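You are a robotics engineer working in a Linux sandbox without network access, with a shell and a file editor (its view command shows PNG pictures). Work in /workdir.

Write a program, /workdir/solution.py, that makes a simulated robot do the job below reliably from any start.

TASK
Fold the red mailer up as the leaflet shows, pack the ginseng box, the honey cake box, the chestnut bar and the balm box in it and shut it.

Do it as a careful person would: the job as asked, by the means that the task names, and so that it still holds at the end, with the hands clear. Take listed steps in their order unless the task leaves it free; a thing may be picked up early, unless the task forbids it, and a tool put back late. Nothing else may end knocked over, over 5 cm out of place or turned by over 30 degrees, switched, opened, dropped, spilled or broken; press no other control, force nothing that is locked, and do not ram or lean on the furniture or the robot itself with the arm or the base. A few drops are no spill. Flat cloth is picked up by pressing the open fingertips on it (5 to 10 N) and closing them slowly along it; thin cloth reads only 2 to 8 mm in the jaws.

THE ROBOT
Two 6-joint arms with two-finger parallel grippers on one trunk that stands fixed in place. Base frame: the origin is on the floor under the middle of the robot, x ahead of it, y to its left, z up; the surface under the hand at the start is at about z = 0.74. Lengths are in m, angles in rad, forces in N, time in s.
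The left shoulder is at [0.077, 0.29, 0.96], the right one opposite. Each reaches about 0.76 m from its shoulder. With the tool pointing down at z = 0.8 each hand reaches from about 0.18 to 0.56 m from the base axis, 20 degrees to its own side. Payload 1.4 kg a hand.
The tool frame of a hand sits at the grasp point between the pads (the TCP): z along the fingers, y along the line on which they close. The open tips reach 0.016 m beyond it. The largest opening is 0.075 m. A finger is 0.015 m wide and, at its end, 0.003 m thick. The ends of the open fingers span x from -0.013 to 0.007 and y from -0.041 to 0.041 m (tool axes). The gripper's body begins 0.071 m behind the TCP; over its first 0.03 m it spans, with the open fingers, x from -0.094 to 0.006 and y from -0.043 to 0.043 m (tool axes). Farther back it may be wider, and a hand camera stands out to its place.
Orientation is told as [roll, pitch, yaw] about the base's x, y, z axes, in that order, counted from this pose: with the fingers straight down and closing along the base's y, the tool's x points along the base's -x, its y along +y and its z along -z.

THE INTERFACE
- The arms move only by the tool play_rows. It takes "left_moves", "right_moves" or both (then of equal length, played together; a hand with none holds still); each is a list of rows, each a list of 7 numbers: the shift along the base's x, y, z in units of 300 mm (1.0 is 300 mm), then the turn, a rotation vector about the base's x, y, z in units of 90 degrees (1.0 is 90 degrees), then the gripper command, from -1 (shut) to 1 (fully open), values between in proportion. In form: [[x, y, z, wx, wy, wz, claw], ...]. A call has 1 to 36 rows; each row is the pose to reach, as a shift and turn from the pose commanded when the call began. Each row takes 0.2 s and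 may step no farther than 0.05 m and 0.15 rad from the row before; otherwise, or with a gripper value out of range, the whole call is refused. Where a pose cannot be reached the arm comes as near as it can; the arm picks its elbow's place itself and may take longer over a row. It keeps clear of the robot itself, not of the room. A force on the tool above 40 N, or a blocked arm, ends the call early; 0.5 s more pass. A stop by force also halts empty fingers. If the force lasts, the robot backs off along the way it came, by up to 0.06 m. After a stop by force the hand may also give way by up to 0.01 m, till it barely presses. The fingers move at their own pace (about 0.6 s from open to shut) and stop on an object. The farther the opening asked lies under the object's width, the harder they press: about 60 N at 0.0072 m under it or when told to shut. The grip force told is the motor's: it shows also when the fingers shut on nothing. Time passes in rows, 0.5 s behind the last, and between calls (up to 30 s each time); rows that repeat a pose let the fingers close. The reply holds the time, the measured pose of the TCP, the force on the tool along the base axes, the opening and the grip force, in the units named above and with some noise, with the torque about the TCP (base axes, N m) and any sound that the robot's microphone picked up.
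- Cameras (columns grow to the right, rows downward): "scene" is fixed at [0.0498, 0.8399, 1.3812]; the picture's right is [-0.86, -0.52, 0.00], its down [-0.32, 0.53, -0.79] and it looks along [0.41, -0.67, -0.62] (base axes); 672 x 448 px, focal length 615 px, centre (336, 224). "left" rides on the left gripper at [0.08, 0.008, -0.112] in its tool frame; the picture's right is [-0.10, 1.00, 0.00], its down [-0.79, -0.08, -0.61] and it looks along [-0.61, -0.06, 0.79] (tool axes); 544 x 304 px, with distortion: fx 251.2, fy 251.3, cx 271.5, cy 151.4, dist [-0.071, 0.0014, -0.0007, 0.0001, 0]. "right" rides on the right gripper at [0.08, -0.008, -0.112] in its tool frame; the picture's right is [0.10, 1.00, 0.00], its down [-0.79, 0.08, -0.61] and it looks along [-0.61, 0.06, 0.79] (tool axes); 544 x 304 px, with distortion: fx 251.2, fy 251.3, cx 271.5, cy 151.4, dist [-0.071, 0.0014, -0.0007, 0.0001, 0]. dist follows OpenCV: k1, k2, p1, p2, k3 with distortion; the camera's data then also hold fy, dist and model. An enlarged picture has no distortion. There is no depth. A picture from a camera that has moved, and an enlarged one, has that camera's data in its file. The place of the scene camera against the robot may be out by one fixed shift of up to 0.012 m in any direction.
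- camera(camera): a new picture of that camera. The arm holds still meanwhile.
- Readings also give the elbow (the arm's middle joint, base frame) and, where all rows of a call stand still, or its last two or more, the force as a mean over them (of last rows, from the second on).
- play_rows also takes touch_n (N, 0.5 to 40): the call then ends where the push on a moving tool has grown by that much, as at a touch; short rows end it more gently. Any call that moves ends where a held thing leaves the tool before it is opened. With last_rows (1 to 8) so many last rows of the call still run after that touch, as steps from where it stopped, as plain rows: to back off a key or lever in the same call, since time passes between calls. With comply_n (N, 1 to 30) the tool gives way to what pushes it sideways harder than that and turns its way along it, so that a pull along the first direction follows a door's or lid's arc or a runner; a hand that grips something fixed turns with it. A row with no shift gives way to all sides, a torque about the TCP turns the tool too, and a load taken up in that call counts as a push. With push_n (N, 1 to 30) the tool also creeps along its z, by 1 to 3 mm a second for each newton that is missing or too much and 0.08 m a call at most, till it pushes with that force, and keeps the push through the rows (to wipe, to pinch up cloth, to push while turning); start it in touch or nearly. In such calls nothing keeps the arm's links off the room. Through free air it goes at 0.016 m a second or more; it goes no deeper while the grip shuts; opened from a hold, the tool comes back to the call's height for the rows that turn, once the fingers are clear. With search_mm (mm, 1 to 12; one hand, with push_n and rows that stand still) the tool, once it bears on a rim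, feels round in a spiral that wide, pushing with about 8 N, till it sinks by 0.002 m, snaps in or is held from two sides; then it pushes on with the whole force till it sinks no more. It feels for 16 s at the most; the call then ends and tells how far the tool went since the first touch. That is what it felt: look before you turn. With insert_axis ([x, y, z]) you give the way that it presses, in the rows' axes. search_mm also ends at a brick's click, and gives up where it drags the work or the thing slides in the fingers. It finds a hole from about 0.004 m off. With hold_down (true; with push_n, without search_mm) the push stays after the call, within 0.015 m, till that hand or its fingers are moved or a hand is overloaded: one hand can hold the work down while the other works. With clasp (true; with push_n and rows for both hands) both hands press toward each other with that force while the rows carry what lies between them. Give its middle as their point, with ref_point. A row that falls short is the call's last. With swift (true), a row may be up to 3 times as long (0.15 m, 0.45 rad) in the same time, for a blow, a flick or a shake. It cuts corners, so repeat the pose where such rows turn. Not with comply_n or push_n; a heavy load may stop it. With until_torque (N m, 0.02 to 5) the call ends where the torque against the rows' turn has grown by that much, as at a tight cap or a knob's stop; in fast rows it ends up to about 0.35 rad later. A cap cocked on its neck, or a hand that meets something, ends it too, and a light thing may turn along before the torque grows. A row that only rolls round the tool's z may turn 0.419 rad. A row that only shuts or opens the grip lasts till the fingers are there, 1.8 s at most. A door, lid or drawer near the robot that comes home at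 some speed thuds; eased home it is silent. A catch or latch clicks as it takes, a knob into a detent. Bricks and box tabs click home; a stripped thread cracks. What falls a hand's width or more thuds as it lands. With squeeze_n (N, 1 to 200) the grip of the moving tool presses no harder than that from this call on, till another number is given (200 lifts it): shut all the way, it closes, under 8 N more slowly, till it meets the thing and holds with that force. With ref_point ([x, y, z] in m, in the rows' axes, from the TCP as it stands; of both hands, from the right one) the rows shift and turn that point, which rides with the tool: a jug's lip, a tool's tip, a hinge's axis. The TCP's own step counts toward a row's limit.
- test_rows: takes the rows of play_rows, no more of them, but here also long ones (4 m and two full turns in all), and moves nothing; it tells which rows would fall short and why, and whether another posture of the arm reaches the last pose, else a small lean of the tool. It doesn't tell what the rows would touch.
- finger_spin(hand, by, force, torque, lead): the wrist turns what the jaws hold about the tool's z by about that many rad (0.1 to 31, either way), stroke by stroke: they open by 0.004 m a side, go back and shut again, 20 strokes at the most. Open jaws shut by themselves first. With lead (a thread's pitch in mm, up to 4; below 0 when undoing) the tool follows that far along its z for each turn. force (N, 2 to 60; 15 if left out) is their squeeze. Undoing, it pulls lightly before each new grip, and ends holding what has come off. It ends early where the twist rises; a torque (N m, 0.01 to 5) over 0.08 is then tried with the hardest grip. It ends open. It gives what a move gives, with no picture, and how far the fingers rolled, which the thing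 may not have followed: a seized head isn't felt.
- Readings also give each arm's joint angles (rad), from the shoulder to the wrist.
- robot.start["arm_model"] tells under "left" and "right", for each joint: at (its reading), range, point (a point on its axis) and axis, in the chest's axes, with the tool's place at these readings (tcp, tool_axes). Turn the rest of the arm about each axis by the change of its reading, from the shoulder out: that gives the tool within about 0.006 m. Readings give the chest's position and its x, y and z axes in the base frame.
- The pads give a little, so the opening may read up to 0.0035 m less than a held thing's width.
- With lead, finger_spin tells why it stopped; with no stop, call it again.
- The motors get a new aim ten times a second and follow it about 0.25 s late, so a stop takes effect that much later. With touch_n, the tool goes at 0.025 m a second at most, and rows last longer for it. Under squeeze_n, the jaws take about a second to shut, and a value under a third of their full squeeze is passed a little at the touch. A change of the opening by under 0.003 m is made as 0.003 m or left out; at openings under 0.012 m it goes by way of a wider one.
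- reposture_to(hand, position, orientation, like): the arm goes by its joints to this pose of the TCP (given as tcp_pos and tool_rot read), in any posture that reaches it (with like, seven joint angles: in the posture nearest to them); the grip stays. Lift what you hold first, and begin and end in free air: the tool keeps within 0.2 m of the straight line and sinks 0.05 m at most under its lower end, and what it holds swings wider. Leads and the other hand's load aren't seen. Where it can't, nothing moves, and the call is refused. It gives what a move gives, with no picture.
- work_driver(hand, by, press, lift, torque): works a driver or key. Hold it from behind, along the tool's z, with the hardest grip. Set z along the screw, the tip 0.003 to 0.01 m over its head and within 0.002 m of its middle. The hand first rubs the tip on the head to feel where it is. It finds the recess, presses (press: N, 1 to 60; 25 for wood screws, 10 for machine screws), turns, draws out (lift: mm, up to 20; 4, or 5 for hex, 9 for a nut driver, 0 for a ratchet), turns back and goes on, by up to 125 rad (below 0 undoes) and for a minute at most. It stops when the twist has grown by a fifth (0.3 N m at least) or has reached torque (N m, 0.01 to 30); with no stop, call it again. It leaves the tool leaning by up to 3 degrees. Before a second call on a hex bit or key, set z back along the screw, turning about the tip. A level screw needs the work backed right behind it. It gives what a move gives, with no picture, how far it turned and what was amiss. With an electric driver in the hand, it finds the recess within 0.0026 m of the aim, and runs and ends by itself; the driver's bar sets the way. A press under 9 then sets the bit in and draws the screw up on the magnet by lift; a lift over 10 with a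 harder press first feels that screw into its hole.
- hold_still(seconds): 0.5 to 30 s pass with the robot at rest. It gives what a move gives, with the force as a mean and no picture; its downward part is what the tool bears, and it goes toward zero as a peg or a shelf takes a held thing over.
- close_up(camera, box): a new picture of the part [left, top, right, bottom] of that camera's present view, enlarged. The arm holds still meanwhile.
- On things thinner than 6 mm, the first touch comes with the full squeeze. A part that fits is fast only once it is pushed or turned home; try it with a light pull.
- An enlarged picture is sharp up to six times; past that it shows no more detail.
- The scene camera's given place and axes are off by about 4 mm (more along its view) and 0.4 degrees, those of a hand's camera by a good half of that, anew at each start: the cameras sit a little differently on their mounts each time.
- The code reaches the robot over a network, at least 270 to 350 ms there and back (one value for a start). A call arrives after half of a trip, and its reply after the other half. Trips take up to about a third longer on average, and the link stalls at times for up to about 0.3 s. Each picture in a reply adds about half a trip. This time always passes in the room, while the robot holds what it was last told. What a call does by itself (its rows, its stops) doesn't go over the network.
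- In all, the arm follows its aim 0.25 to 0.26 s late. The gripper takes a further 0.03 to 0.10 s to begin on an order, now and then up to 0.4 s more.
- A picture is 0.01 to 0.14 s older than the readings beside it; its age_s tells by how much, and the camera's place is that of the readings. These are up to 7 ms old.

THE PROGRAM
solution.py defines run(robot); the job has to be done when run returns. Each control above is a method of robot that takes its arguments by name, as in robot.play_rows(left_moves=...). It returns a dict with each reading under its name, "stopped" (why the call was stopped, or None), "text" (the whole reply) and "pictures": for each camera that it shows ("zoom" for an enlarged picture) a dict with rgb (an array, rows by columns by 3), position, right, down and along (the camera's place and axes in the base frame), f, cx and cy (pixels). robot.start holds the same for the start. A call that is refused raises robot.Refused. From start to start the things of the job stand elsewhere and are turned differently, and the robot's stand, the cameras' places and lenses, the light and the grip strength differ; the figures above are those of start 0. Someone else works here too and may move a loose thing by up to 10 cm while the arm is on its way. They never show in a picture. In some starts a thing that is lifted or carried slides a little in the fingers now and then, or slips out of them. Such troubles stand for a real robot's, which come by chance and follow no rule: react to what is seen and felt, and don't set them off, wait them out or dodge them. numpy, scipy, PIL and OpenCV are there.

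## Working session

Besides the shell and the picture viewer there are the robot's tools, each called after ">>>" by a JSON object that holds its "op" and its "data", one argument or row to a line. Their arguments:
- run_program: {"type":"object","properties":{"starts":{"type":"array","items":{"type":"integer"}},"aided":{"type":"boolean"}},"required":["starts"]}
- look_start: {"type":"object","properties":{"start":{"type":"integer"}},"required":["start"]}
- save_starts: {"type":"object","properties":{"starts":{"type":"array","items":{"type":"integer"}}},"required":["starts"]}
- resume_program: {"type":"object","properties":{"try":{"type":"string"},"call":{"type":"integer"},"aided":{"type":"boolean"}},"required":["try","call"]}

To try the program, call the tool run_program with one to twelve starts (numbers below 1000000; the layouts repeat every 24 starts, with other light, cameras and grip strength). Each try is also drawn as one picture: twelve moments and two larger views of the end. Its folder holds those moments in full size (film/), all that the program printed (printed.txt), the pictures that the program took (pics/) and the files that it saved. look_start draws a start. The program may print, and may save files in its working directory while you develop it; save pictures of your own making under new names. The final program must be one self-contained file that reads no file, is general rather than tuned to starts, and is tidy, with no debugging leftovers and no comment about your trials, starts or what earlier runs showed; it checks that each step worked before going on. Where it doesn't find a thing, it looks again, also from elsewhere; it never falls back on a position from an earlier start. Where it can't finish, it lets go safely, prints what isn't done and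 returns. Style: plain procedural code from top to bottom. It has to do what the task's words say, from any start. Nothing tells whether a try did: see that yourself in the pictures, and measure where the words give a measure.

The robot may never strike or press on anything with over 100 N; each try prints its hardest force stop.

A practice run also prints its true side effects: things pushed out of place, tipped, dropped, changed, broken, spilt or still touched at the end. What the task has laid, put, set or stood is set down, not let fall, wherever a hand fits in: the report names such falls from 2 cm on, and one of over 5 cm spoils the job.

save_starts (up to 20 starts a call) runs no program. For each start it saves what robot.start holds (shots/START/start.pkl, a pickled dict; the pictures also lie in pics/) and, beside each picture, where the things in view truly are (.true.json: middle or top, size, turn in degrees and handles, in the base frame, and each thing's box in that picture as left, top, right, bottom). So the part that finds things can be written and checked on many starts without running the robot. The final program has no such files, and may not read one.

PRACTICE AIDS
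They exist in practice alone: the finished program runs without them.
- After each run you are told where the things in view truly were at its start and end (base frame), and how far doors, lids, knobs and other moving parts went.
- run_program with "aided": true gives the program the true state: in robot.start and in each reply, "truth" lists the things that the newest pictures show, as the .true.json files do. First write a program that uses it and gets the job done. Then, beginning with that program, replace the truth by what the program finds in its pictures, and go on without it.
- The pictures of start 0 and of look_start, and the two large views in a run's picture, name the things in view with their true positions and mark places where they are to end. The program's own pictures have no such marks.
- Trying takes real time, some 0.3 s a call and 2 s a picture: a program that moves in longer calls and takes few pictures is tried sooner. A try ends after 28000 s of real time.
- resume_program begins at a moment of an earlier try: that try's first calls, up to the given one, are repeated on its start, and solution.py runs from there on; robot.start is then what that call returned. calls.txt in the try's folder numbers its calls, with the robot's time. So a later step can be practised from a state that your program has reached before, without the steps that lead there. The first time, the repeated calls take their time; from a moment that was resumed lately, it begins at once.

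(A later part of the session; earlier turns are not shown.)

>>> {"op": "run_program", "data": {
  "starts": [97,98,99,101,102,106,108,110,111,113,114,118],
  "aided": true
}}

```text
start 97: the program ran to its end; ended at 1188 s after 547 calls; force stops 0; side effects: none; picture: runs/060_start97/film.png
truly, at the start (base frame, m): red mailer middle [0.386, -0.005, 0.741], turned -101.0 degrees; ginseng box middle [0.338, 0.414, 0.749], turned 51.0 degrees; red mailer inside top [0.39, -0.005, 0.743], turned -101.0 degrees; honey cake box middle [0.509, 0.345, 0.749], turned -76.0 degrees; chestnut bar middle [0.357, -0.369, 0.748], turned 150.0 degrees; balm box middle [0.644, -0.298, 0.749], turned -138.0 degrees; red mailer right front ear middle [0.265, -0.118, 0.741], turned to -0.0 degrees (shut 90.0, open 0.0); red mailer left front ear middle [0.318, 0.147, 0.741], turned to -0.0 degrees (shut 90.0, open 0.0); red mailer right wall top middle [0.352, -0.176, 0.741], turned to 0.0 degrees (shut 90.0, open 0.0); red mailer right outer wall middle [0.359, -0.142, 0.741], turned to 0.0 degrees (shut 90.0, open 0.0); red mailer right inner wall middle [0.345, -0.21, 0.741], turned to 0.0 degrees (shut 90.0, open 0.0); red mailer left outer wall middle [0.414, 0.133, 0.741], turned to 0.0 degrees (shut 90.0, open 0.0); red mailer left wall top middle [0.42, 0.167, 0.741], turned to 0.0 degrees (shut 90.0, open 0.0); red mailer left inner wall middle [0.427, 0.201, 0.741], turned to 0.0 degrees (shut 90.0, open 0.0); red mailer front wall middle [0.29, 0.015, 0.741], turned to 0.0 degrees (shut 90.0, open 0.0); red mailer right back ear middle [0.455, -0.156, 0.741], turned to 0.0 degrees (shut 90.0, open 0.0)
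truly, at the end (base frame, m): red mailer left wall top middle [0.384, 0.115, 0.805], turned to 87.8 degrees (shut 90.0, open 0.0); red mailer right wall top middle [0.373, -0.095, 0.805], turned to 89.1 degrees (shut 90.0, open 0.0); red mailer left outer wall middle [0.384, 0.119, 0.773], turned to 89.6 degrees (shut 90.0, open 0.0); red mailer left inner wall middle [0.384, 0.112, 0.774], turned to 91.6 degrees (shut 90.0, open 0.0); red mailer left lid wing middle [0.384, 0.107, 0.779], turned to 91.7 degrees (shut 90.0, open 0.0); green lead middle [0.397, -0.575, 0.743]; red mailer right outer wall middle [0.372, -0.098, 0.773], turned to 89.6 degrees (shut 90.0, open 0.0); red mailer right inner wall middle [0.373, -0.091, 0.774], turned to 90.2 degrees (shut 90.0, open 0.0); red mailer right lid wing middle [0.373, -0.087, 0.779], turned to 89.1 degrees (shut 90.0, open 0.0); green plug middle [0.503, -0.549, 0.746], turned -90.0 degrees; red plug middle [0.398, -0.641, 0.746], turned -90.0 degrees; red lead middle [0.292, -0.667, 0.743]; green plug middle [0.503, -0.601, 0.746], turned -90.0 degrees; red mailer lid middle [0.379, 0.01, 0.802], turned to 91.5 degrees (shut 90.0, open 0.0); red mailer front wall middle [0.311, 0.014, 0.773], turned to 89.4 degrees (shut 90.0, open 0.0); red mailer tuck flap middle [0.315, 0.014, 0.772], turned to 88.0 degrees (shut 90.0, open 0.0)
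truly, parts that move: red mailer right front ear turns from 90 (shut) to 0 (open) degrees: -0 at the start, -5.8 to 90 on the way, 89.6 at the end; red mailer left front ear turns from 90 (shut) to 0 (open) degrees: -0 at the start, -5.8 to 152.8 on the way, 89.6 at the end; red mailer right wall top turns from 90 (shut) to 0 (open) degrees: 0 at the start, -0.1 to 89.7 on the way, 89.1 at the end; red mailer right outer wall turns from 90 (shut) to 0 (open) degrees: 0 at the start, 0 to 90.4 on the way, 89.6 at the end; red mailer right inner wall turns from 90 (shut) to 0 (open) degrees: 0 at the start, 0 to 108.7 on the way, 90.2 at the end; red mailer left outer wall turns from 90 (shut) to 0 (open) degrees: 0 at the start, -0.1 to 90.4 on the way, 89.6 at the end; red mailer left wall top turns from 90 (shut) to 0 (open) degrees: 0 at the start, -0.1 to 99.3 on the way, 87.8 at the end; red mailer left inner wall turns from 90 (shut) to 0 (open) degrees: 0 at the start, 0 to 109.8 on the way, 91.6 at the end

start 98: the program ran to its end; ended at 1179 s after 525 calls; force stops 0; side effects: none; picture: runs/060_start98/film.png
truly, at the start (base frame, m): red mailer middle [0.298, -0.003, 0.741], turned -77.0 degrees; ginseng box middle [0.423, 0.474, 0.749], turned 144.0 degrees; red mailer inside top [0.302, -0.003, 0.743], turned -77.0 degrees; honey cake box middle [0.345, 0.336, 0.749], turned 105.0 degrees; chestnut bar middle [0.325, -0.359, 0.748], turned 124.0 degrees; balm box middle [0.556, -0.227, 0.749], turned -12.0 degrees; red mailer left back ear middle [0.361, 0.15, 0.741], turned to 0.0 degrees (shut 90.0, open 0.0); red mailer left outer wall middle [0.266, 0.133, 0.741], turned to 0.0 degrees (shut 90.0, open 0.0);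 red mailer left wall top middle [0.258, 0.167, 0.741], turned to 0.0 degrees (shut 90.0, open 0.0); red mailer left lid wing middle [0.461, 0.159, 0.741], turned to 0.0 degrees (shut 90.0, open 0.0); red mailer left inner wall middle [0.25, 0.2, 0.741], turned to 0.0 degrees (shut 90.0, open 0.0); red mailer right outer wall middle [0.33, -0.14, 0.741], turned to 0.0 degrees (shut 90.0, open 0.0); red mailer back wall middle [0.393, 0.019, 0.741], turned to -0.0 degrees (shut 90.0, open 0.0); red mailer right wall top middle [0.338, -0.174, 0.741], turned to 0.0 degrees (shut 90.0, open 0.0); red mailer right front ear middle [0.234, -0.157, 0.741], turned to -0.0 degrees (shut 90.0, open 0.0); red mailer right inner wall middle [0.345, -0.207, 0.741], turned to 0.0 degrees (shut 90.0, open 0.0)
truly, at the end (base frame, m): red mailer left wall top middle [0.386, 0.113, 0.805], turned to 86.2 degrees (shut 90.0, open 0.0); red mailer right wall top middle [0.367, -0.096, 0.805], turned to 90.3 degrees (shut 90.0, open 0.0); red mailer left outer wall middle [0.387, 0.116, 0.773], turned to 89.6 degrees (shut 90.0, open 0.0); red mailer left inner wall middle [0.386, 0.109, 0.774], turned to 93.1 degrees (shut 90.0, open 0.0); red mailer left lid wing middle [0.385, 0.105, 0.779], turned to 90.9 degrees (shut 90.0, open 0.0); red mailer right outer wall middle [0.367, -0.1, 0.773], turned to 89.6 degrees (shut 90.0, open 0.0); red mailer right inner wall middle [0.367, -0.093, 0.773], turned to 89.0 degrees (shut 90.0, open 0.0); red mailer right lid wing middle [0.367, -0.088, 0.779], turned to 91.3 degrees (shut 90.0, open 0.0); green lead middle [0.347, -0.625, 0.743]; mailer leaflet middle [0.637, 0.377, 0.873], turned -89.0 degrees; green plug middle [0.453, -0.599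, 0.746], turned -90.0 degrees; red mailer lid middle [0.377, 0.008, 0.802], turned to 91.0 degrees (shut 90.0, open 0.0); red mailer front wall middle [0.31, 0.015, 0.773], turned to 89.3 degrees (shut 90.0, open 0.0); red mailer tuck flap middle [0.313, 0.014, 0.772], turned to 88.6 degrees (shut 90.0, open 0.0); green plug middle [0.453, -0.651, 0.746], turned -90.0 degrees; red plug middle [0.348, -0.691, 0.746], turned -90.0 degrees
truly, parts that move: red mailer left back ear turns from 90 (shut) to 0 (open) degrees: 0 at the start, -16.3 to 149.9 on the way, 89.6 at the end; red mailer left outer wall turns from 90 (shut) to 0 (open) degrees: 0 at the start, -0.1 to 90.4 on the way, 89.6 at the end; red mailer left wall top turns from 90 (shut) to 0 (open) degrees: 0 at the start, -0.1 to 98.8 on the way, 86.2 at the end; red mailer left lid wing turns from 90 (shut) to 0 (open) degrees: 0 at the start, 0 to 152.8 on the way, 90.9 at the end; red mailer left inner wall turns from 90 (shut) to 0 (open) degrees: 0 at the start, 0 to 110.1 on the way, 93.1 at the end; red mailer right outer wall turns from 90 (shut) to 0 (open) degrees: 0 at the start, 0 to 90.4 on the way, 89.6 at the end; red mailer back wall turns from 90 (shut) to 0 (open) degrees: -0 at the start, -0 to 139.6 on the way, 91.1 at the end; red mailer right wall top turns from 90 (shut) to 0 (open) degrees: 0 at the start, -0.1 to 99.4 on the way, 90.3 at the end

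start 99: the program ran to its end; ended at 707 s after 338 calls; force stops 0; side effects: none; picture: runs/060_start99/film.png
truly, at the start (base frame, m): red mailer middle [0.404, 0.015, 0.741], turned -120.0 degrees; ginseng box middle [0.495, 0.322, 0.749], turned -164.0 degrees; red mailer inside top [0.408, 0.013, 0.743], turned -120.0 degrees; honey cake box middle [0.333, 0.414, 0.749], turned 158.0 degrees; chestnut bar middle [0.457, -0.37, 0.748], turned -7.0 degrees; balm box middle [0.566, -0.268, 0.749], turned -164.0 degrees; red mailer right outer wall middle [0.335, -0.107, 0.741], turned to 0.0 degrees (shut 90.0, open 0.0); red mailer right wall top middle [0.318, -0.137, 0.741], turned to 0.0 degrees (shut 90.0, open 0.0); red mailer right front ear middle [0.254, -0.054, 0.741], turned to -0.0 degrees (shut 90.0, open 0.0); red mailer right inner wall middle [0.301, -0.167, 0.741], turned to 0.0 degrees (shut 90.0, open 0.0); red mailer front wall middle [0.319, 0.063, 0.741], turned to 0.0 degrees (shut 90.0, open 0.0); red mailer left front ear middle [0.387, 0.18, 0.741], turned to -0.0 degrees (shut 90.0, open 0.0); red mailer right back ear middle [0.422, -0.15, 0.741], turned to 0.0 degrees (shut 90.0, open 0.0); red mailer left outer wall middle [0.473, 0.137, 0.741], turned to 0.0 degrees (shut 90.0, open 0.0); red mailer back wall middle [0.49, -0.033, 0.741], turned to -0.0 degrees (shut 90.0, open 0.0); red mailer left wall top middle [0.49, 0.167, 0.741], turned to 0.0 degrees (shut 90.0, open 0.0)
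truly, at the end (base frame, m): red mailer middle [0.373, -0.001, 0.741], turned -89.0 degrees; ginseng box middle [0.495, 0.322, 0.749], turned -164.0 degrees; red mailer inside top [0.377, -0.001, 0.743], turned -89.0 degrees; honey cake box middle [0.333, 0.414, 0.749], turned 158.0 degrees; chestnut bar middle [0.457, -0.37, 0.748], turned -7.0 degrees; balm box middle [0.577, -0.325, 0.749], turned -150.0 degrees; red mailer right inner wall middle [0.376, -0.19, 0.802], turned to 1.1 degrees (shut 90.0, open 0.0); red mailer right wall top middle [0.376, -0.163, 0.781], turned to 1.0 degrees (shut 90.0, open 0.0); red mailer left wall top middle [0.37, 0.146, 0.795], turned to 39.7 degrees (shut 90.0, open 0.0); red mailer right lid wing middle [0.463, -0.12, 0.869], turned to 1.0 degrees (shut 90.0, open 0.0); red mailer left inner wall middle [0.371, 0.117, 0.81], turned to 65.1 degrees (shut 90.0, open 0.0); red mailer left lid wing middle [0.458, 0.121, 0.869], turned to 1.3 degrees (shut 90.0, open 0.0); red mailer right outer wall middle [0.375, -0.135, 0.76], turned to 36.1 degrees (shut 90.0, open 0.0); red mailer right front ear middle [0.334, -0.107, 0.775], turned to 90.0 degrees (shut 90.0, open 0.0); red mailer left outer wall middle [0.37, 0.126, 0.766], turned to 51.8 degrees (shut 90.0, open 0.0); red mailer left front ear middle [0.33, 0.103, 0.775], turned to 89.6 degrees (shut 90.0, open 0.0)
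truly, parts that move: red mailer right outer wall turns from 90 (shut) to 0 (open) degrees: 0 at the start, 0 to 81 on the way, 36.1 at the end; red mailer right wall top turns from 90 (shut) to 0 (open) degrees: 0 at the start, -0.1 to 6.6 on the way, 1 at the end; red mailer right front ear turns from 90 (shut) to 0 (open) degrees: -0 at the start, -5.7 to 151.8 on the way, 90 at the end; red mailer right inner wall turns from 90 (shut) to 0 (open) degrees: 0 at the start, 0 to 5.8 on the way, 1.1 at the end; red mailer front wall turns from 90 (shut) to 0 (open) degrees: 0 at the start, 0 to 137.6 on the way, 82.4 at the end; red mailer left front ear turns from 90 (shut) to 0 (open) degrees: -0 at the start, -5.7 to 150.8 on the way, 89.6 at the end; red mailer right back ear turns from 90 (shut) to 0 (open) degrees: 0 at the start, -5.5 to 150.3 on the way, 88.8 at the end; red mailer left outer wall turns from 90 (shut) to 0 (open) degrees: 0 at the start, -0.1 to 90.4 on the way, 51.8 at the end

start 101: the program ran to its end; ended at 1225 s after 551 calls; force stops 0; side effects: none; picture: runs/060_start101/film.png
truly, at the start (base frame, m): red mailer middle [0.389, 0.006, 0.741], turned -77.0 degrees; ginseng box middle [0.296, 0.407, 0.749], turned 102.0 degrees; red mailer inside top [0.393, 0.007, 0.743], turned -77.0 degrees; honey cake box middle [0.452, 0.342, 0.749], turned 100.0 degrees; chestnut bar middle [0.638, -0.144, 0.748], turned 173.0 degrees; balm box middle [0.618, -0.306, 0.749], turned 162.0 degrees; red mailer left inner wall middle [0.341, 0.209, 0.741], turned to 0.0 degrees (shut 90.0, open 0.0); red mailer left wall top middle [0.349, 0.176, 0.741], turned to 0.0 degrees (shut 90.0, open 0.0); red mailer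 left outer wall middle [0.357, 0.142, 0.741], turned to 0.0 degrees (shut 90.0, open 0.0); red mailer left front ear middle [0.264, 0.114, 0.741], turned to -0.0 degrees (shut 90.0, open 0.0); red mailer left back ear middle [0.452, 0.159, 0.741], turned to 0.0 degrees (shut 90.0, open 0.0); red mailer left lid wing middle [0.552, 0.169, 0.741], turned to 0.0 degrees (shut 90.0, open 0.0); red mailer front wall middle [0.294, -0.017, 0.741], turned to 0.0 degrees (shut 90.0, open 0.0); red mailer back wall middle [0.485, 0.029, 0.741], turned to -0.0 degrees (shut 90.0, open 0.0); green lead middle [0.397, -0.575, 0.743]; red lead middle [0.292, -0.667, 0.743]
truly, at the end (base frame, m): red mailer left wall top middle [0.391, 0.121, 0.805], turned to 84.6 degrees (shut 90.0, open 0.0); red mailer right wall top middle [0.363, -0.088, 0.805], turned to 89.2 degrees (shut 90.0, open 0.0); red mailer left outer wall middle [0.391, 0.124, 0.773], turned to 89.6 degrees (shut 90.0, open 0.0); red mailer left inner wall middle [0.39, 0.117, 0.774], turned to 94.7 degrees (shut 90.0, open 0.0); red mailer left lid wing middle [0.39, 0.113, 0.779], turned to 89.1 degrees (shut 90.0, open 0.0); green lead middle [0.397, -0.575, 0.743]; red mailer right outer wall middle [0.362, -0.091, 0.773], turned to 89.6 degrees (shut 90.0, open 0.0); red mailer right inner wall middle [0.363, -0.084, 0.774], turned to 90.1 degrees (shut 90.0, open 0.0); red mailer right lid wing middle [0.364, -0.08, 0.779], turned to 89.1 degrees (shut 90.0, open 0.0); green plug middle [0.503, -0.549, 0.746], turned -90.0 degrees; red plug middle [0.398, -0.641, 0.746], turned -90.0 degrees; red lead middle [0.292, -0.667, 0.743]; red mailer front wall middle [0.31, 0.025, 0.773], turned to 89.3 degrees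 (shut 90.0, open 0.0); red mailer tuck flap middle [0.314, 0.025, 0.772], turned to 88.0 degrees (shut 90.0, open 0.0); red mailer lid middle [0.378, 0.016, 0.802], turned to 91.5 degrees (shut 90.0, open 0.0); green plug middle [0.503, -0.601, 0.746], turned -90.0 degrees
truly, parts that move: red mailer left inner wall turns from 90 (shut) to 0 (open) degrees: 0 at the start, 0 to 110.2 on the way, 94.7 at the end; red mailer left wall top turns from 90 (shut) to 0 (open) degrees: 0 at the start, -0.2 to 99.2 on the way, 84.6 at the end; red mailer left outer wall turns from 90 (shut) to 0 (open) degrees: 0 at the start, -0.1 to 90.4 on the way, 89.6 at the end; red mailer left front ear turns from 90 (shut) to 0 (open) degrees: -0 at the start, -1.8 to 149.8 on the way, 89.6 at the end; red mailer left back ear turns from 90 (shut) to 0 (open) degrees: 0 at the start, -16.9 to 148.6 on the way, 89.6 at the end; red mailer left lid wing turns from 90 (shut) to 0 (open) degrees: 0 at the start, 0 to 148.7 on the way, 89.1 at the end; red mailer front wall turns from 90 (shut) to 0 (open) degrees: 0 at the start, 0 to 132.9 on the way, 89.3 at the end; red mailer back wall turns from 90 (shut) to 0 (open) degrees: -0 at the start, -0 to 143.5 on the way, 90.5 at the end

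start 102: the program ran to its end; ended at 1156 s after 511 calls; force stops 0; side effects: none; picture: runs/060_start102/film.png
truly, at the start (base frame, m): red mailer middle [0.454, -0.11, 0.741], turned -108.0 degrees; ginseng box middle [0.532, 0.359, 0.749], turned -130.0 degrees; red mailer inside top [0.458, -0.111, 0.743], turned -108.0 degrees; honey cake box middle [0.616, 0.18, 0.749], turned 103.0 degrees; chestnut bar middle [0.49, -0.419, 0.748], turned 160.0 degrees; balm box middle [0.649, -0.443, 0.749], turned 120.0 degrees; green lead middle [0.497, -0.725, 0.743]; red lead middle [0.392, -0.817, 0.743]; red mailer right inner wall middle [0.39, -0.309, 0.741], turned to 0.0 degrees (shut 90.0, open 0.0); red plug middle [0.498, -0.791, 0.746], turned -90.0 degrees; red mailer right wall top middle [0.401, -0.276, 0.741], turned to 0.0 degrees (shut 90.0, open 0.0); red plug middle [0.498, -0.843, 0.746], turned -90.0 degrees; green plug middle [0.603, -0.699, 0.746], turned -90.0 degrees; red mailer right outer wall middle [0.411, -0.243, 0.741], turned to 0.0 degrees (shut 90.0, open 0.0); red mailer right front ear middle [0.321, -0.208, 0.741], turned to -0.0 degrees (shut 90.0, open 0.0); red mailer right back ear middle [0.505, -0.268, 0.741], turned to 0.0 degrees (shut 90.0, open 0.0)
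truly, at the end (base frame, m): red mailer left wall top middle [0.417, 0.11, 0.805], turned to 88.2 degrees (shut 90.0, open 0.0); red mailer right wall top middle [0.4, -0.099, 0.805], turned to 89.5 degrees (shut 90.0, open 0.0); red mailer left outer wall middle [0.417, 0.114, 0.773], turned to 89.6 degrees (shut 90.0, open 0.0); red mailer right outer wall middle [0.4, -0.103, 0.773], turned to 89.6 degrees (shut 90.0, open 0.0); red mailer left inner wall middle [0.417, 0.107, 0.774], turned to 91.1 degrees (shut 90.0, open 0.0); red mailer left lid wing middle [0.416, 0.102, 0.779], turned to 89.8 degrees (shut 90.0, open 0.0); red mailer right inner wall middle [0.401, -0.096, 0.774], turned to 89.8 degrees (shut 90.0, open 0.0); red mailer right lid wing middle [0.401, -0.091, 0.779], turned to 91.3 degrees (shut 90.0, open 0.0); red mailer front wall middle [0.342, 0.011, 0.773], turned to 89.3 degrees (shut 90.0, open 0.0); red mailer tuck flap middle [0.345, 0.011, 0.772], turned to 88.6 degrees (shut 90.0, open 0.0); red mailer lid middle [0.409, 0.006, 0.802], turned to 91.0 degrees (shut 90.0, open 0.0); red mailer back wall middle [0.474, 0.0, 0.773], turned to 91.0 degrees (shut 90.0, open 0.0)
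truly, parts that move: red mailer right inner wall turns from 90 (shut) to 0 (open) degrees: 0 at the start, 0 to 108.2 on the way, 89.8 at the end; red mailer right wall top turns from 90 (shut) to 0 (open) degrees: 0 at the start, -0.2 to 99 on the way, 89.5 at the end; red mailer right outer wall turns from 90 (shut) to 0 (open) degrees: 0 at the start, 0 to 90.4 on the way, 89.6 at the end; red mailer right front ear turns from 90 (shut) to 0 (open) degrees: -0 at the start, -4.8 to 153.1 on the way, 89.6 at the end; red mailer right back ear turns from 90 (shut) to 0 (open) degrees: 0 at the start, -10.8 to 154.9 on the way, 89.6 at the end; red mailer front wall turns from 90 (shut) to 0 (open) degrees: 0 at the start, 0 to 137.1 on the way, 89.3 at the end; red mailer left front ear turns from 90 (shut) to 0 (open) degrees: -0 at the start, -4.8 to 91.1 on the way, 89.6 at the end; red mailer left inner wall turns from 90 (shut) to 0 (open) degrees: 0 at the start, 0 to 109.3 on the way, 91.1 at the end

start 106: the program ran to its end; ended at 1564 s after 672 calls; force stops 3, the hardest at 44 N; side effects: none; picture: runs/060_start106/film.png
truly, at the start (base frame, m): red mailer middle [0.379, -0.14, 0.741], turned -61.0 degrees; ginseng box middle [0.344, 0.227, 0.749], turned 100.0 degrees; red mailer inside top [0.382, -0.138, 0.743], turned -61.0 degrees; honey cake box middle [0.451, 0.382, 0.749], turned -119.0 degrees; chestnut bar middle [0.463, -0.451, 0.748], turned -48.0 degrees; balm box middle [0.256, -0.371, 0.749], turned 132.0 degrees; red mailer left wall top middle [0.294, 0.014, 0.741], turned to 0.0 degrees (shut 90.0, open 0.0); red mailer right front ear middle [0.359, -0.304, 0.741], turned to -0.0 degrees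 (shut 90.0, open 0.0); red mailer left inner wall middle [0.278, 0.044, 0.741], turned to 0.0 degrees (shut 90.0, open 0.0); red mailer left outer wall middle [0.311, -0.017, 0.741], turned to 0.0 degrees (shut 90.0, open 0.0); red mailer left front ear middle [0.229, -0.068, 0.741], turned to -0.0 degrees (shut 90.0, open 0.0); red mailer right outer wall middle [0.447, -0.262, 0.741], turned to 0.0 degrees (shut 90.0, open 0.0); red mailer right wall top middle [0.463, -0.293, 0.741], turned to 0.0 degrees (shut 90.0, open 0.0); red mailer front wall middle [0.293, -0.187, 0.741], turned to 0.0 degrees (shut 90.0, open 0.0); red mailer left back ear middle [0.398, 0.025, 0.741], turned to 0.0 degrees (shut 90.0, open 0.0); red mailer right inner wall middle [0.48, -0.323, 0.741], turned to 0.0 degrees (shut 90.0, open 0.0)
truly, at the end (base frame, m): red mailer left wall top middle [0.383, 0.115, 0.805], turned to 89.8 degrees (shut 90.0, open 0.0); red mailer right wall top middle [0.361, -0.095, 0.805], turned to 89.4 degrees (shut 90.0, open 0.0); red mailer left outer wall middle [0.383, 0.118, 0.773], turned to 89.6 degrees (shut 90.0, open 0.0); red mailer left inner wall middle [0.382, 0.111, 0.773], turned to 89.5 degrees (shut 90.0, open 0.0); red mailer left lid wing middle [0.381, 0.105, 0.779], turned to 92.9 degrees (shut 90.0, open 0.0); red mailer right outer wall middle [0.361, -0.098, 0.773], turned to 89.6 degrees (shut 90.0, open 0.0); red mailer right inner wall middle [0.362, -0.091, 0.774], turned to 89.9 degrees (shut 90.0, open 0.0); red mailer right lid wing middle [0.362, -0.086, 0.779], turned to 90.3 degrees (shut 90.0, open 0.0); mailer leaflet middle [0.645, 0.32, 0.873], turned -88.0 degrees; red mailer lid middle [0.372, 0.01, 0.802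], turned to 90.9 degrees (shut 90.0, open 0.0); red mailer front wall middle [0.305, 0.017, 0.773], turned to 89.2 degrees (shut 90.0, open 0.0); red mailer tuck flap middle [0.308, 0.016, 0.772], turned to 88.7 degrees (shut 90.0, open 0.0); green lead middle [0.347, -0.675, 0.743]; green plug middle [0.453, -0.649, 0.746], turned -90.0 degrees; red mailer back wall middle [0.437, 0.003, 0.773], turned to 91.1 degrees (shut 90.0, open 0.0); green plug middle [0.453, -0.701, 0.746], turned -90.0 degrees
truly, parts that move: red mailer left wall top turns from 90 (shut) to 0 (open) degrees: 0 at the start, -0.3 to 98.8 on the way, 89.8 at the end; red mailer right front ear turns from 90 (shut) to 0 (open) degrees: -0 at the start, -9.4 to 151.5 on the way, 89.6 at the end; red mailer left inner wall turns from 90 (shut) to 0 (open) degrees: 0 at the start, -0.1 to 109.7 on the way, 89.5 at the end; red mailer left outer wall turns from 90 (shut) to 0 (open) degrees: 0 at the start, -0.1 to 90.4 on the way, 89.6 at the end; red mailer left front ear turns from 90 (shut) to 0 (open) degrees: -0 at the start, -9.4 to 154.2 on the way, 89.6 at the end; red mailer right outer wall turns from 90 (shut) to 0 (open) degrees: 0 at the start, 0 to 90.4 on the way, 89.6 at the end; red mailer right wall top turns from 90 (shut) to 0 (open) degrees: 0 at the start, -0.2 to 98.6 on the way, 89.4 at the end; red mailer front wall turns from 90 (shut) to 0 (open) degrees: 0 at the start, -0.7 to 139.4 on the way, 89.2 at the end

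start 108: the program ran to its end; ended at 1083 s after 492 calls; force stops 0; side effects: none; picture: runs/060_start108/film.png
truly, at the start (base frame, m): red mailer middle [0.324, -0.07, 0.741], turned -90.0 degrees; ginseng box middle [0.244, 0.278, 0.749], turned 104.0 degrees; red mailer inside top [0.328, -0.07, 0.743], turned -90.0 degrees; honey cake box middle [0.438, 0.292, 0.749], turned -36.0 degrees; chestnut bar middle [0.364, -0.455, 0.748], turned 127.0 degrees; balm box middle [0.479, -0.441, 0.749], turned -108.0 degrees; red mailer left front ear middle [0.229, 0.066, 0.741], turned to -0.0 degrees (shut 90.0, open 0.0); red mailer right wall top middle [0.323, -0.245, 0.741], turned to 0.0 degrees (shut 90.0, open 0.0); red mailer right outer wall middle [0.323, -0.21, 0.741], turned to 0.0 degrees (shut 90.0, open 0.0); red mailer right back ear middle [0.42, -0.206, 0.741], turned to 0.0 degrees (shut 90.0, open 0.0); red mailer left outer wall middle [0.325, 0.07, 0.741], turned to 0.0 degrees (shut 90.0, open 0.0); red mailer right inner wall middle [0.323, -0.279, 0.741], turned to 0.0 degrees (shut 90.0, open 0.0); red mailer left wall top middle [0.326, 0.105, 0.741], turned to 0.0 degrees (shut 90.0, open 0.0); red mailer left inner wall middle [0.326, 0.139, 0.741], turned to 0.0 degrees (shut 90.0, open 0.0); red mailer front wall middle [0.226, -0.069, 0.741], turned to 0.0 degrees (shut 90.0, open 0.0); red mailer right front ear middle [0.226, -0.204, 0.741], turned to -0.0 degrees (shut 90.0, open 0.0)
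truly, at the end (base frame, m): red mailer left wall top middle [0.381, 0.114, 0.805], turned to 89.8 degrees (shut 90.0, open 0.0); red mailer right wall top middle [0.364, -0.096, 0.805], turned to 89.7 degrees (shut 90.0, open 0.0); red mailer left outer wall middle [0.381, 0.117, 0.773], turned to 89.6 degrees (shut 90.0, open 0.0); red mailer left inner wall middle [0.38, 0.11, 0.773], turned to 89.5 degrees (shut 90.0, open 0.0); red mailer left lid wing middle [0.38, 0.105, 0.779], turned to 91.5 degrees (shut 90.0, open 0.0); red mailer right outer wall middle [0.364, -0.099, 0.773], turned to 89.6 degrees (shut 90.0, open 0.0); red mailer right inner wall middle [0.365, -0.092, 0.774], turned to 89.7 degrees (shut 90.0, open 0.0); red mailer right lid wing middle [0.365, -0.088, 0.779], turned to 89.8 degrees (shut 90.0, open 0.0); green lead middle [0.347, -0.625, 0.743]; mailer leaflet middle [0.631, 0.381, 0.873], turned -90.0 degrees; green plug middle [0.453, -0.599, 0.746], turned -90.0 degrees; red mailer lid middle [0.373, 0.009, 0.802], turned to 91.2 degrees (shut 90.0, open 0.0); red mailer front wall middle [0.306, 0.014, 0.773], turned to 89.4 degrees (shut 90.0, open 0.0); green plug middle [0.453, -0.651, 0.746], turned -90.0 degrees; red mailer tuck flap middle [0.309, 0.014, 0.772], turned to 88.4 degrees (shut 90.0, open 0.0); red plug middle [0.348, -0.691, 0.746], turned -90.0 degrees
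truly, parts that move: red mailer left front ear turns from 90 (shut) to 0 (open) degrees: -0 at the start, -1.9 to 151.8 on the way, 89.6 at the end; red mailer right wall top turns from 90 (shut) to 0 (open) degrees: 0 at the start, -0.1 to 90 on the way, 89.7 at the end; red mailer right outer wall turns from 90 (shut) to 0 (open) degrees: 0 at the start, 0 to 90.4 on the way, 89.6 at the end; red mailer right back ear turns from 90 (shut) to 0 (open) degrees: 0 at the start, -27.8 to 152.7 on the way, 89.6 at the end; red mailer left outer wall turns from 90 (shut) to 0 (open) degrees: 0 at the start, -0.1 to 90.4 on the way, 89.6 at the end; red mailer right inner wall turns from 90 (shut) to 0 (open) degrees: 0 at the start, 0 to 102.3 on the way, 89.7 at the end; red mailer left wall top turns from 90 (shut) to 0 (open) degrees: 0 at the start, -0.1 to 99.5 on the way, 89.8 at the end; red mailer left inner wall turns from 90 (shut) to 0 (open) degrees: 0 at the start, 0 to 108.3 on the way, 89.5 at the end

start 110: the program ran to its end; ended at 1129 s after 519 calls; force stops 0; side effects: none; picture: runs/060_start110/film.png
truly, at the start (base frame, m): red mailer middle [0.371, -0.005, 0.741], turned -87.0 degrees; ginseng box middle [0.35, 0.323, 0.749], turned 115.0 degrees; red mailer inside top [0.374, -0.004, 0.743], turned -87.0 degrees; honey cake box middle [0.474, 0.348, 0.749], turned -3.0 degrees; chestnut bar middle [0.419, -0.356, 0.748], turned -17.0 degrees; balm box middle [0.591, -0.282, 0.749], turned -93.0 degrees; red mailer right front ear middle [0.281, -0.144, 0.741], turned to -0.0 degrees (shut 90.0, open 0.0); red mailer right outer wall middle [0.378, -0.144, 0.741], turned to 0.0 degrees (shut 90.0, open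 0.0); red mailer right wall top middle [0.38, -0.179, 0.741], turned to 0.0 degrees (shut 90.0, open 0.0); red mailer right inner wall middle [0.382, -0.214, 0.741], turned to 0.0 degrees (shut 90.0, open 0.0); red mailer left front ear middle [0.267, 0.125, 0.741], turned to -0.0 degrees (shut 90.0, open 0.0); red mailer left wall top middle [0.361, 0.17, 0.741], turned to 0.0 degrees (shut 90.0, open 0.0); red mailer left outer wall middle [0.363, 0.135, 0.741], turned to 0.0 degrees (shut 90.0, open 0.0); red mailer left inner wall middle [0.359, 0.204, 0.741], turned to 0.0 degrees (shut 90.0, open 0.0); red mailer front wall middle [0.273, -0.01, 0.741], turned to 0.0 degrees (shut 90.0, open 0.0); red mailer right back ear middle [0.474, -0.134, 0.741], turned to 0.0 degrees (shut 90.0, open 0.0)
truly, at the end (base frame, m): red mailer left wall top middle [0.385, 0.111, 0.805], turned to 87.6 degrees (shut 90.0, open 0.0); red mailer right wall top middle [0.365, -0.099, 0.805], turned to 87.6 degrees (shut 90.0, open 0.0); red mailer left outer wall middle [0.385, 0.114, 0.773], turned to 89.6 degrees (shut 90.0, open 0.0); red mailer left inner wall middle [0.384, 0.107, 0.774], turned to 91.7 degrees (shut 90.0, open 0.0); red mailer left lid wing middle [0.384, 0.103, 0.779], turned to 90.0 degrees (shut 90.0, open 0.0); red mailer right outer wall middle [0.365, -0.102, 0.773], turned to 89.6 degrees (shut 90.0, open 0.0); red mailer right inner wall middle [0.366, -0.095, 0.774], turned to 91.7 degrees (shut 90.0, open 0.0); red mailer right lid wing middle [0.366, -0.091, 0.779], turned to 89.2 degrees (shut 90.0, open 0.0); green lead middle [0.397, -0.625, 0.743]; green plug middle [0.503, -0.599, 0.746], turned -90.0 degrees; red mailer lid middle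 [0.376, 0.006, 0.802], turned to 91.1 degrees (shut 90.0, open 0.0); red mailer front wall middle [0.308, 0.012, 0.773], turned to 89.3 degrees (shut 90.0, open 0.0); red mailer tuck flap middle [0.312, 0.012, 0.772], turned to 88.5 degrees (shut 90.0, open 0.0); mailer leaflet middle [0.691, 0.368, 0.873], turned -90.0 degrees; red plug middle [0.398, -0.691, 0.746], turned -90.0 degrees; green plug middle [0.503, -0.651, 0.746], turned -90.0 degrees
truly, parts that move: red mailer right front ear turns from 90 (shut) to 0 (open) degrees: -0 at the start, -3.6 to 152.3 on the way, 89.6 at the end; red mailer right outer wall turns from 90 (shut) to 0 (open) degrees: 0 at the start, 0 to 89.6 on the way, 89.6 at the end; red mailer right wall top turns from 90 (shut) to 0 (open) degrees: 0 at the start, -0.1 to 88.2 on the way, 87.6 at the end; red mailer right inner wall turns from 90 (shut) to 0 (open) degrees: 0 at the start, 0 to 110 on the way, 91.7 at the end; red mailer left front ear turns from 90 (shut) to 0 (open) degrees: -0 at the start, -3.6 to 152.3 on the way, 89.6 at the end; red mailer left wall top turns from 90 (shut) to 0 (open) degrees: 0 at the start, -0.1 to 99.3 on the way, 87.6 at the end; red mailer left outer wall turns from 90 (shut) to 0 (open) degrees: 0 at the start, -0.1 to 90.4 on the way, 89.6 at the end; red mailer left inner wall turns from 90 (shut) to 0 (open) degrees: 0 at the start, 0 to 110.2 on the way, 91.7 at the end

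start 111: the program ran to its end; ended at 1056 s after 482 calls; force stops 0; side effects: none; picture: runs/060_start111/film.png
truly, at the start (base frame, m): red mailer middle [0.431, -0.093, 0.741], turned -108.0 degrees; ginseng box middle [0.488, 0.276, 0.749], turned 34.0 degrees; red mailer inside top [0.435, -0.094, 0.743], turned -108.0 degrees; honey cake box middle [0.358, 0.439, 0.749], turned 168.0 degrees; chestnut bar middle [0.373, -0.432, 0.748], turned -118.0 degrees; balm box middle [0.53, -0.423, 0.749], turned -53.0 degrees; red mailer right front ear middle [0.298, -0.192, 0.741], turned to -0.0 degrees (shut 90.0, open 0.0); red mailer right outer wall middle [0.388, -0.227, 0.741], turned to 0.0 degrees (shut 90.0, open 0.0); red mailer right wall top middle [0.378, -0.26, 0.741], turned to 0.0 degrees (shut 90.0, open 0.0); red mailer front wall middle [0.338, -0.064, 0.741], turned to 0.0 degrees (shut 90.0, open 0.0); red mailer right inner wall middle [0.367, -0.293, 0.741], turned to 0.0 degrees (shut 90.0, open 0.0); red mailer right back ear middle [0.482, -0.251, 0.741], turned to 0.0 degrees (shut 90.0, open 0.0); red mailer back wall middle [0.524, -0.123, 0.741], turned to -0.0 degrees (shut 90.0, open 0.0); red mailer left front ear middle [0.38, 0.065, 0.741], turned to -0.0 degrees (shut 90.0, open 0.0); red mailer left outer wall middle [0.473, 0.04, 0.741], turned to 0.0 degrees (shut 90.0, open 0.0); red mailer right lid wing middle [0.581, -0.268, 0.741], turned to 0.0 degrees (shut 90.0, open 0.0)
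truly, at the end (base frame, m): red mailer left wall top middle [0.385, 0.116, 0.805], turned to 89.2 degrees (shut 90.0, open 0.0); red mailer right wall top middle [0.366, -0.094, 0.805], turned to 89.3 degrees (shut 90.0, open 0.0); red mailer left outer wall middle [0.385, 0.119, 0.773], turned to 89.6 degrees (shut 90.0, open 0.0); red mailer left inner wall middle [0.384, 0.112, 0.774], turned to 90.1 degrees (shut 90.0, open 0.0); red mailer left lid wing middle [0.384, 0.107, 0.779], turned to 90.0 degrees (shut 90.0, open 0.0); red mailer right outer wall middle [0.365, -0.097, 0.773], turned to 89.6 degrees (shut 90.0, open 0.0); red mailer right inner wall middle [0.366, -0.09, 0.774], turned to 90.0 degrees (shut 90.0, open 0.0); red mailer right lid wing middle [0.366, -0.085, 0.779], turned to 90.6 degrees (shut 90.0, open 0.0); mailer leaflet middle [0.666, 0.339, 0.873], turned -88.0 degrees; red mailer lid middle [0.376, 0.011, 0.802], turned to 91.1 degrees (shut 90.0, open 0.0); red mailer front wall middle [0.309, 0.017, 0.773], turned to 89.3 degrees (shut 90.0, open 0.0); red mailer tuck flap middle [0.312, 0.017, 0.772], turned to 88.5 degrees (shut 90.0, open 0.0); green lead middle [0.397, -0.675, 0.743]; green plug middle [0.503, -0.649, 0.746], turned -90.0 degrees; red mailer back wall middle [0.441, 0.005, 0.773], turned to 91.0 degrees (shut 90.0, open 0.0)
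truly, parts that move: red mailer right front ear turns from 90 (shut) to 0 (open) degrees: -0 at the start, -3.3 to 90.4 on the way, 89.6 at the end; red mailer right outer wall turns from 90 (shut) to 0 (open) degrees: 0 at the start, 0 to 90.4 on the way, 89.6 at the end; red mailer right wall top turns from 90 (shut) to 0 (open) degrees: 0 at the start, -0.1 to 99.5 on the way, 89.3 at the end; red mailer front wall turns from 90 (shut) to 0 (open) degrees: 0 at the start, 0 to 136.2 on the way, 89.3 at the end; red mailer right inner wall turns from 90 (shut) to 0 (open) degrees: 0 at the start, 0 to 108.3 on the way, 90 at the end; red mailer right back ear turns from 90 (shut) to 0 (open) degrees: 0 at the start, -17.3 to 152.1 on the way, 89.6 at the end; red mailer back wall turns from 90 (shut) to 0 (open) degrees: -0 at the start, -0 to 143.7 on the way, 91 at the end; red mailer left front ear turns from 90 (shut) to 0 (open) degrees: -0 at the start, -3.3 to 90.3 on the way, 89.6 at the end

start 113: the program ran to its end; ended at 1182 s after 524 calls; force stops 0; side effects: none; picture: runs/060_start113/film.png
truly, at the start (base frame, m): red mailer middle [0.433, 0.107, 0.741], turned -122.0 degrees; ginseng box middle [0.366, 0.396, 0.749], turned 25.0 degrees; red mailer inside top [0.436, 0.105, 0.743], turned -122.0 degrees; honey cake box middle [0.534, 0.432, 0.749], turned -94.0 degrees; chestnut bar middle [0.434, -0.227, 0.748], turned 101.0 degrees; balm box middle [0.629, -0.208, 0.749], turned -19.0 degrees; red mailer right inner wall middle [0.321, -0.07, 0.742], turned to 0.0 degrees (shut 90.0, open 0.0); red mailer right wall top middle [0.34, -0.041, 0.742], turned to 0.0 degrees (shut 90.0, open 0.0); red mailer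 right front ear middle [0.279, 0.045, 0.742], turned to 0.0 degrees (shut 90.0, open 0.0); red mailer right outer wall middle [0.358, -0.011, 0.742], turned to 0.0 degrees (shut 90.0, open 0.0); red mailer front wall middle [0.35, 0.159, 0.742], turned to 0.0 degrees (shut 90.0, open 0.0); red mailer left front ear middle [0.423, 0.273, 0.741], turned to -0.0 degrees (shut 90.0, open 0.0); red mailer right back ear middle [0.443, -0.058, 0.741], turned to 0.0 degrees (shut 90.0, open 0.0); red mailer left outer wall middle [0.508, 0.226, 0.741], turned to 0.0 degrees (shut 90.0, open 0.0); red mailer left wall top middle [0.526, 0.255, 0.741], turned to 0.0 degrees (shut 90.0, open 0.0); red mailer left inner wall middle [0.545, 0.284, 0.741], turned to 0.0 degrees (shut 90.0, open 0.0)
truly, at the end (base frame, m): red mailer left wall top middle [0.387, 0.116, 0.805], turned to 87.8 degrees (shut 90.0, open 0.0); red mailer right wall top middle [0.369, -0.093, 0.805], turned to 89.6 degrees (shut 90.0, open 0.0); green lead middle [0.447, -0.525, 0.743]; red mailer left outer wall middle [0.387, 0.12, 0.773], turned to 89.6 degrees (shut 90.0, open 0.0); red mailer right outer wall middle [0.369, -0.097, 0.773], turned to 89.6 degrees (shut 90.0, open 0.0); red mailer left inner wall middle [0.386, 0.113, 0.774], turned to 91.5 degrees (shut 90.0, open 0.0); red mailer left lid wing middle [0.386, 0.108, 0.779], turned to 90.0 degrees (shut 90.0, open 0.0); red mailer right inner wall middle [0.369, -0.089, 0.774], turned to 89.8 degrees (shut 90.0, open 0.0); red mailer right lid wing middle [0.37, -0.085, 0.779], turned to 90.8 degrees (shut 90.0, open 0.0); red lead middle [0.342, -0.617, 0.743]; red plug middle [0.448, -0.591, 0.746], turned -90.0 degrees; green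 plug middle [0.553, -0.499, 0.746], turned -90.0 degrees; green plug middle [0.553, -0.551, 0.746], turned -90.0 degrees; red plug middle [0.448, -0.643, 0.746], turned -90.0 degrees; red mailer lid middle [0.379, 0.011, 0.802], turned to 91.4 degrees (shut 90.0, open 0.0); red mailer front wall middle [0.311, 0.017, 0.773], turned to 89.4 degrees (shut 90.0, open 0.0)
truly, parts that move: red mailer right inner wall turns from 90 (shut) to 0 (open) degrees: 0 at the start, 0 to 103.1 on the way, 89.8 at the end; red mailer right wall top turns from 90 (shut) to 0 (open) degrees: 0 at the start, -0.1 to 99.2 on the way, 89.6 at the end; red mailer right front ear turns from 90 (shut) to 0 (open) degrees: 0 at the start, -7.8 to 91.6 on the way, 89.6 at the end; red mailer right outer wall turns from 90 (shut) to 0 (open) degrees: 0 at the start, 0 to 90.4 on the way, 89.6 at the end; red mailer front wall turns from 90 (shut) to 0 (open) degrees: 0 at the start, 0 to 138.6 on the way, 89.4 at the end; red mailer left front ear turns from 90 (shut) to 0 (open) degrees: -0 at the start, -7.8 to 152.1 on the way, 89.6 at the end; red mailer right back ear turns from 90 (shut) to 0 (open) degrees: 0 at the start, -12.2 to 151.5 on the way, 89.6 at the end; red mailer left outer wall turns from 90 (shut) to 0 (open) degrees: 0 at the start, -0.1 to 90.4 on the way, 89.6 at the end

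start 114: the program ran to its end; ended at 1197 s after 546 calls; force stops 0; side effects: none; picture: runs/060_start114/film.png
truly, at the start (base frame, m): red mailer middle [0.317, -0.143, 0.741], turned -85.0 degrees; ginseng box middle [0.324, 0.3, 0.749], turned 167.0 degrees; red mailer inside top [0.321, -0.142, 0.743], turned -85.0 degrees; honey cake box middle [0.441, 0.139, 0.749], turned 179.0 degrees; chestnut bar middle [0.555, -0.375, 0.748], turned -54.0 degrees; balm box middle [0.381, -0.444, 0.749], turned 13.0 degrees; red mailer left wall top middle [0.303, 0.031, 0.741], turned to 0.0 degrees (shut 90.0, open 0.0); red mailer left outer wall middle [0.305, -0.003, 0.741], turned to 0.0 degrees (shut 90.0, open 0.0); red mailer right outer wall middle [0.329, -0.282, 0.741], turned to 0.0 degrees (shut 90.0, open 0.0); red mailer left inner wall middle [0.3, 0.066, 0.741], turned to 0.0 degrees (shut 90.0, open 0.0); red mailer right wall top middle [0.331, -0.317, 0.741], turned to 0.0 degrees (shut 90.0, open 0.0); red mailer left front ear middle [0.209, -0.016, 0.741], turned to -0.0 degrees (shut 90.0, open 0.0); red mailer right back ear middle [0.425, -0.269, 0.741], turned to 0.0 degrees (shut 90.0, open 0.0); red mailer right inner wall middle [0.334, -0.351, 0.741], turned to 0.0 degrees (shut 90.0, open 0.0); red mailer left back ear middle [0.402, 0.0, 0.741], turned to 0.0 degrees (shut 90.0, open 0.0); red mailer right front ear middle [0.232, -0.285, 0.741], turned to -0.0 degrees (shut 90.0, open 0.0)
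truly, at the end (base frame, m): red mailer left wall top middle [0.382, 0.112, 0.805], turned to 89.9 degrees (shut 90.0, open 0.0); red mailer right wall top middle [0.367, -0.098, 0.805], turned to 89.8 degrees (shut 90.0, open 0.0); red mailer left outer wall middle [0.382, 0.115, 0.773], turned to 89.6 degrees (shut 90.0, open 0.0); red mailer left lid wing middle [0.381, 0.104, 0.779], turned to 89.5 degrees (shut 90.0, open 0.0); red mailer left inner wall middle [0.382, 0.108, 0.773], turned to 89.4 degrees (shut 90.0, open 0.0); red mailer right outer wall middle [0.367, -0.102, 0.773], turned to 89.6 degrees (shut 90.0, open 0.0); red mailer right inner wall middle [0.367, -0.094, 0.774], turned to 89.6 degrees (shut 90.0, open 0.0); red mailer right lid wing middle [0.367, -0.09, 0.779], turned to 89.1 degrees (shut 90.0, open 0.0); mailer leaflet middle [0.629, 0.285, 0.873], turned -87.0 degrees; red mailer lid middle [0.375, 0.007, 0.802], turned to 90.9 degrees (shut 90.0, open 0.0); red mailer front wall middle [0.308, 0.011, 0.773], turned to 89.3 degrees (shut 90.0, open 0.0); red mailer tuck flap middle [0.311, 0.011, 0.772], turned to 88.7 degrees (shut 90.0, open 0.0); red mailer back wall middle [0.44, 0.002, 0.773], turned to 91.1 degrees (shut 90.0, open 0.0); green lead middle [0.347, -0.725, 0.743]; green plug middle [0.453, -0.699, 0.746], turned -90.0 degrees
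truly, parts that move: red mailer left wall top turns from 90 (shut) to 0 (open) degrees: 0 at the start, -0.1 to 99.3 on the way, 89.9 at the end; red mailer left outer wall turns from 90 (shut) to 0 (open) degrees: 0 at the start, -0.1 to 90.4 on the way, 89.6 at the end; red mailer right outer wall turns from 90 (shut) to 0 (open) degrees: 0 at the start, 0 to 90.4 on the way, 89.6 at the end; red mailer left inner wall turns from 90 (shut) to 0 (open) degrees: 0 at the start, 0 to 107.7 on the way, 89.4 at the end; red mailer right wall top turns from 90 (shut) to 0 (open) degrees: 0 at the start, -0.1 to 99.5 on the way, 89.8 at the end; red mailer left front ear turns from 90 (shut) to 0 (open) degrees: -0 at the start, -4.7 to 152.1 on the way, 89.6 at the end; red mailer right back ear turns from 90 (shut) to 0 (open) degrees: 0 at the start, -25 to 149.5 on the way, 89.6 at the end; red mailer right inner wall turns from 90 (shut) to 0 (open) degrees: 0 at the start, 0 to 105.5 on the way, 89.6 at the end

start 118: the program ran to its end; ended at 1126 s after 519 calls; force stops 0; side effects: none; picture: runs/060_start118/film.png
truly, at the start (base frame, m): red mailer middle [0.392, -0.242, 0.741], turned -74.0 degrees; ginseng box middle [0.293, 0.123, 0.749], turned 70.0 degrees; red mailer inside top [0.396, -0.241, 0.743], turned -74.0 degrees; honey cake box middle [0.411, 0.07, 0.749], turned 15.0 degrees; chestnut bar middle [0.255, -0.498, 0.748], turned -170.0 degrees; balm box middle [0.465, -0.553, 0.749], turned -112.0 degrees; red mailer left inner wall middle [0.334, -0.041, 0.741], turned to 0.0 degrees (shut 90.0, open 0.0); red mailer left wall top middle [0.343, -0.074, 0.741], turned to 0.0 degrees (shut 90.0, open 0.0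); red mailer left front ear middle [0.262, -0.139, 0.741], turned to -0.0 degrees (shut 90.0, open 0.0); red mailer left outer wall middle [0.353, -0.107, 0.741], turned to 0.0 degrees (shut 90.0, open 0.0); red mailer front wall middle [0.298, -0.269, 0.741], turned to 0.0 degrees (shut 90.0, open 0.0); red mailer left back ear middle [0.448, -0.086, 0.741], turned to 0.0 degrees (shut 90.0, open 0.0); red mailer right front ear middle [0.336, -0.398, 0.741], turned to -0.0 degrees (shut 90.0, open 0.0); red mailer right outer wall middle [0.43, -0.377, 0.741], turned to 0.0 degrees (shut 90.0, open 0.0); red mailer right wall top middle [0.44, -0.41, 0.741], turned to 0.0 degrees (shut 90.0, open 0.0); red mailer back wall middle [0.486, -0.215, 0.741], turned to -0.0 degrees (shut 90.0, open 0.0)
truly, at the end (base frame, m): red mailer left wall top middle [0.385, 0.111, 0.805], turned to 89.2 degrees (shut 90.0, open 0.0); red mailer right wall top middle [0.368, -0.098, 0.805], turned to 89.7 degrees (shut 90.0, open 0.0); red mailer left outer wall middle [0.385, 0.115, 0.773], turned to 89.6 degrees (shut 90.0, open 0.0); red mailer left inner wall middle [0.384, 0.108, 0.774], turned to 90.2 degrees (shut 90.0, open 0.0); red mailer left lid wing middle [0.384, 0.103, 0.779], turned to 90.0 degrees (shut 90.0, open 0.0); red mailer right outer wall middle [0.368, -0.102, 0.773], turned to 89.6 degrees (shut 90.0, open 0.0); red mailer right inner wall middle [0.369, -0.095, 0.774], turned to 89.7 degrees (shut 90.0, open 0.0); red mailer right lid wing middle [0.368, -0.09, 0.779], turned to 89.3 degrees (shut 90.0, open 0.0); mailer leaflet middle [0.632, 0.275, 0.873], turned -90.0 degrees; red mailer lid middle [0.377, 0.007, 0.802], turned to 91.0 degrees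 (shut 90.0, open 0.0); red mailer front wall middle [0.31, 0.012, 0.773], turned to 89.2 degrees (shut 90.0, open 0.0); red mailer tuck flap middle [0.313, 0.012, 0.772], turned to 88.6 degrees (shut 90.0, open 0.0); red mailer back wall middle [0.442, 0.001, 0.773], turned to 91.1 degrees (shut 90.0, open 0.0); green lead middle [0.347, -0.725, 0.743]; green plug middle [0.453, -0.699, 0.746], turned -90.0 degrees
truly, parts that move: red mailer left inner wall turns from 90 (shut) to 0 (open) degrees: 0 at the start, 0 to 107.8 on the way, 90.2 at the end; red mailer left wall top turns from 90 (shut) to 0 (open) degrees: 0 at the start, 0 to 99.4 on the way, 89.2 at the end; red mailer left front ear turns from 90 (shut) to 0 (open) degrees: -0 at the start, -2.3 to 151.6 on the way, 89.6 at the end; red mailer left outer wall turns from 90 (shut) to 0 (open) degrees: 0 at the start, -0.1 to 90.4 on the way, 89.6 at the end; red mailer front wall turns from 90 (shut) to 0 (open) degrees: 0 at the start, 0 to 135.6 on the way, 89.2 at the end; red mailer left back ear turns from 90 (shut) to 0 (open) degrees: 0 at the start, -24.3 to 153.2 on the way, 89.6 at the end; red mailer right front ear turns from 90 (shut) to 0 (open) degrees: -0 at the start, -2.3 to 152.4 on the way, 89.6 at the end; red mailer right outer wall turns from 90 (shut) to 0 (open) degrees: 0 at the start, 0 to 90.4 on the way, 89.6 at the end
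```

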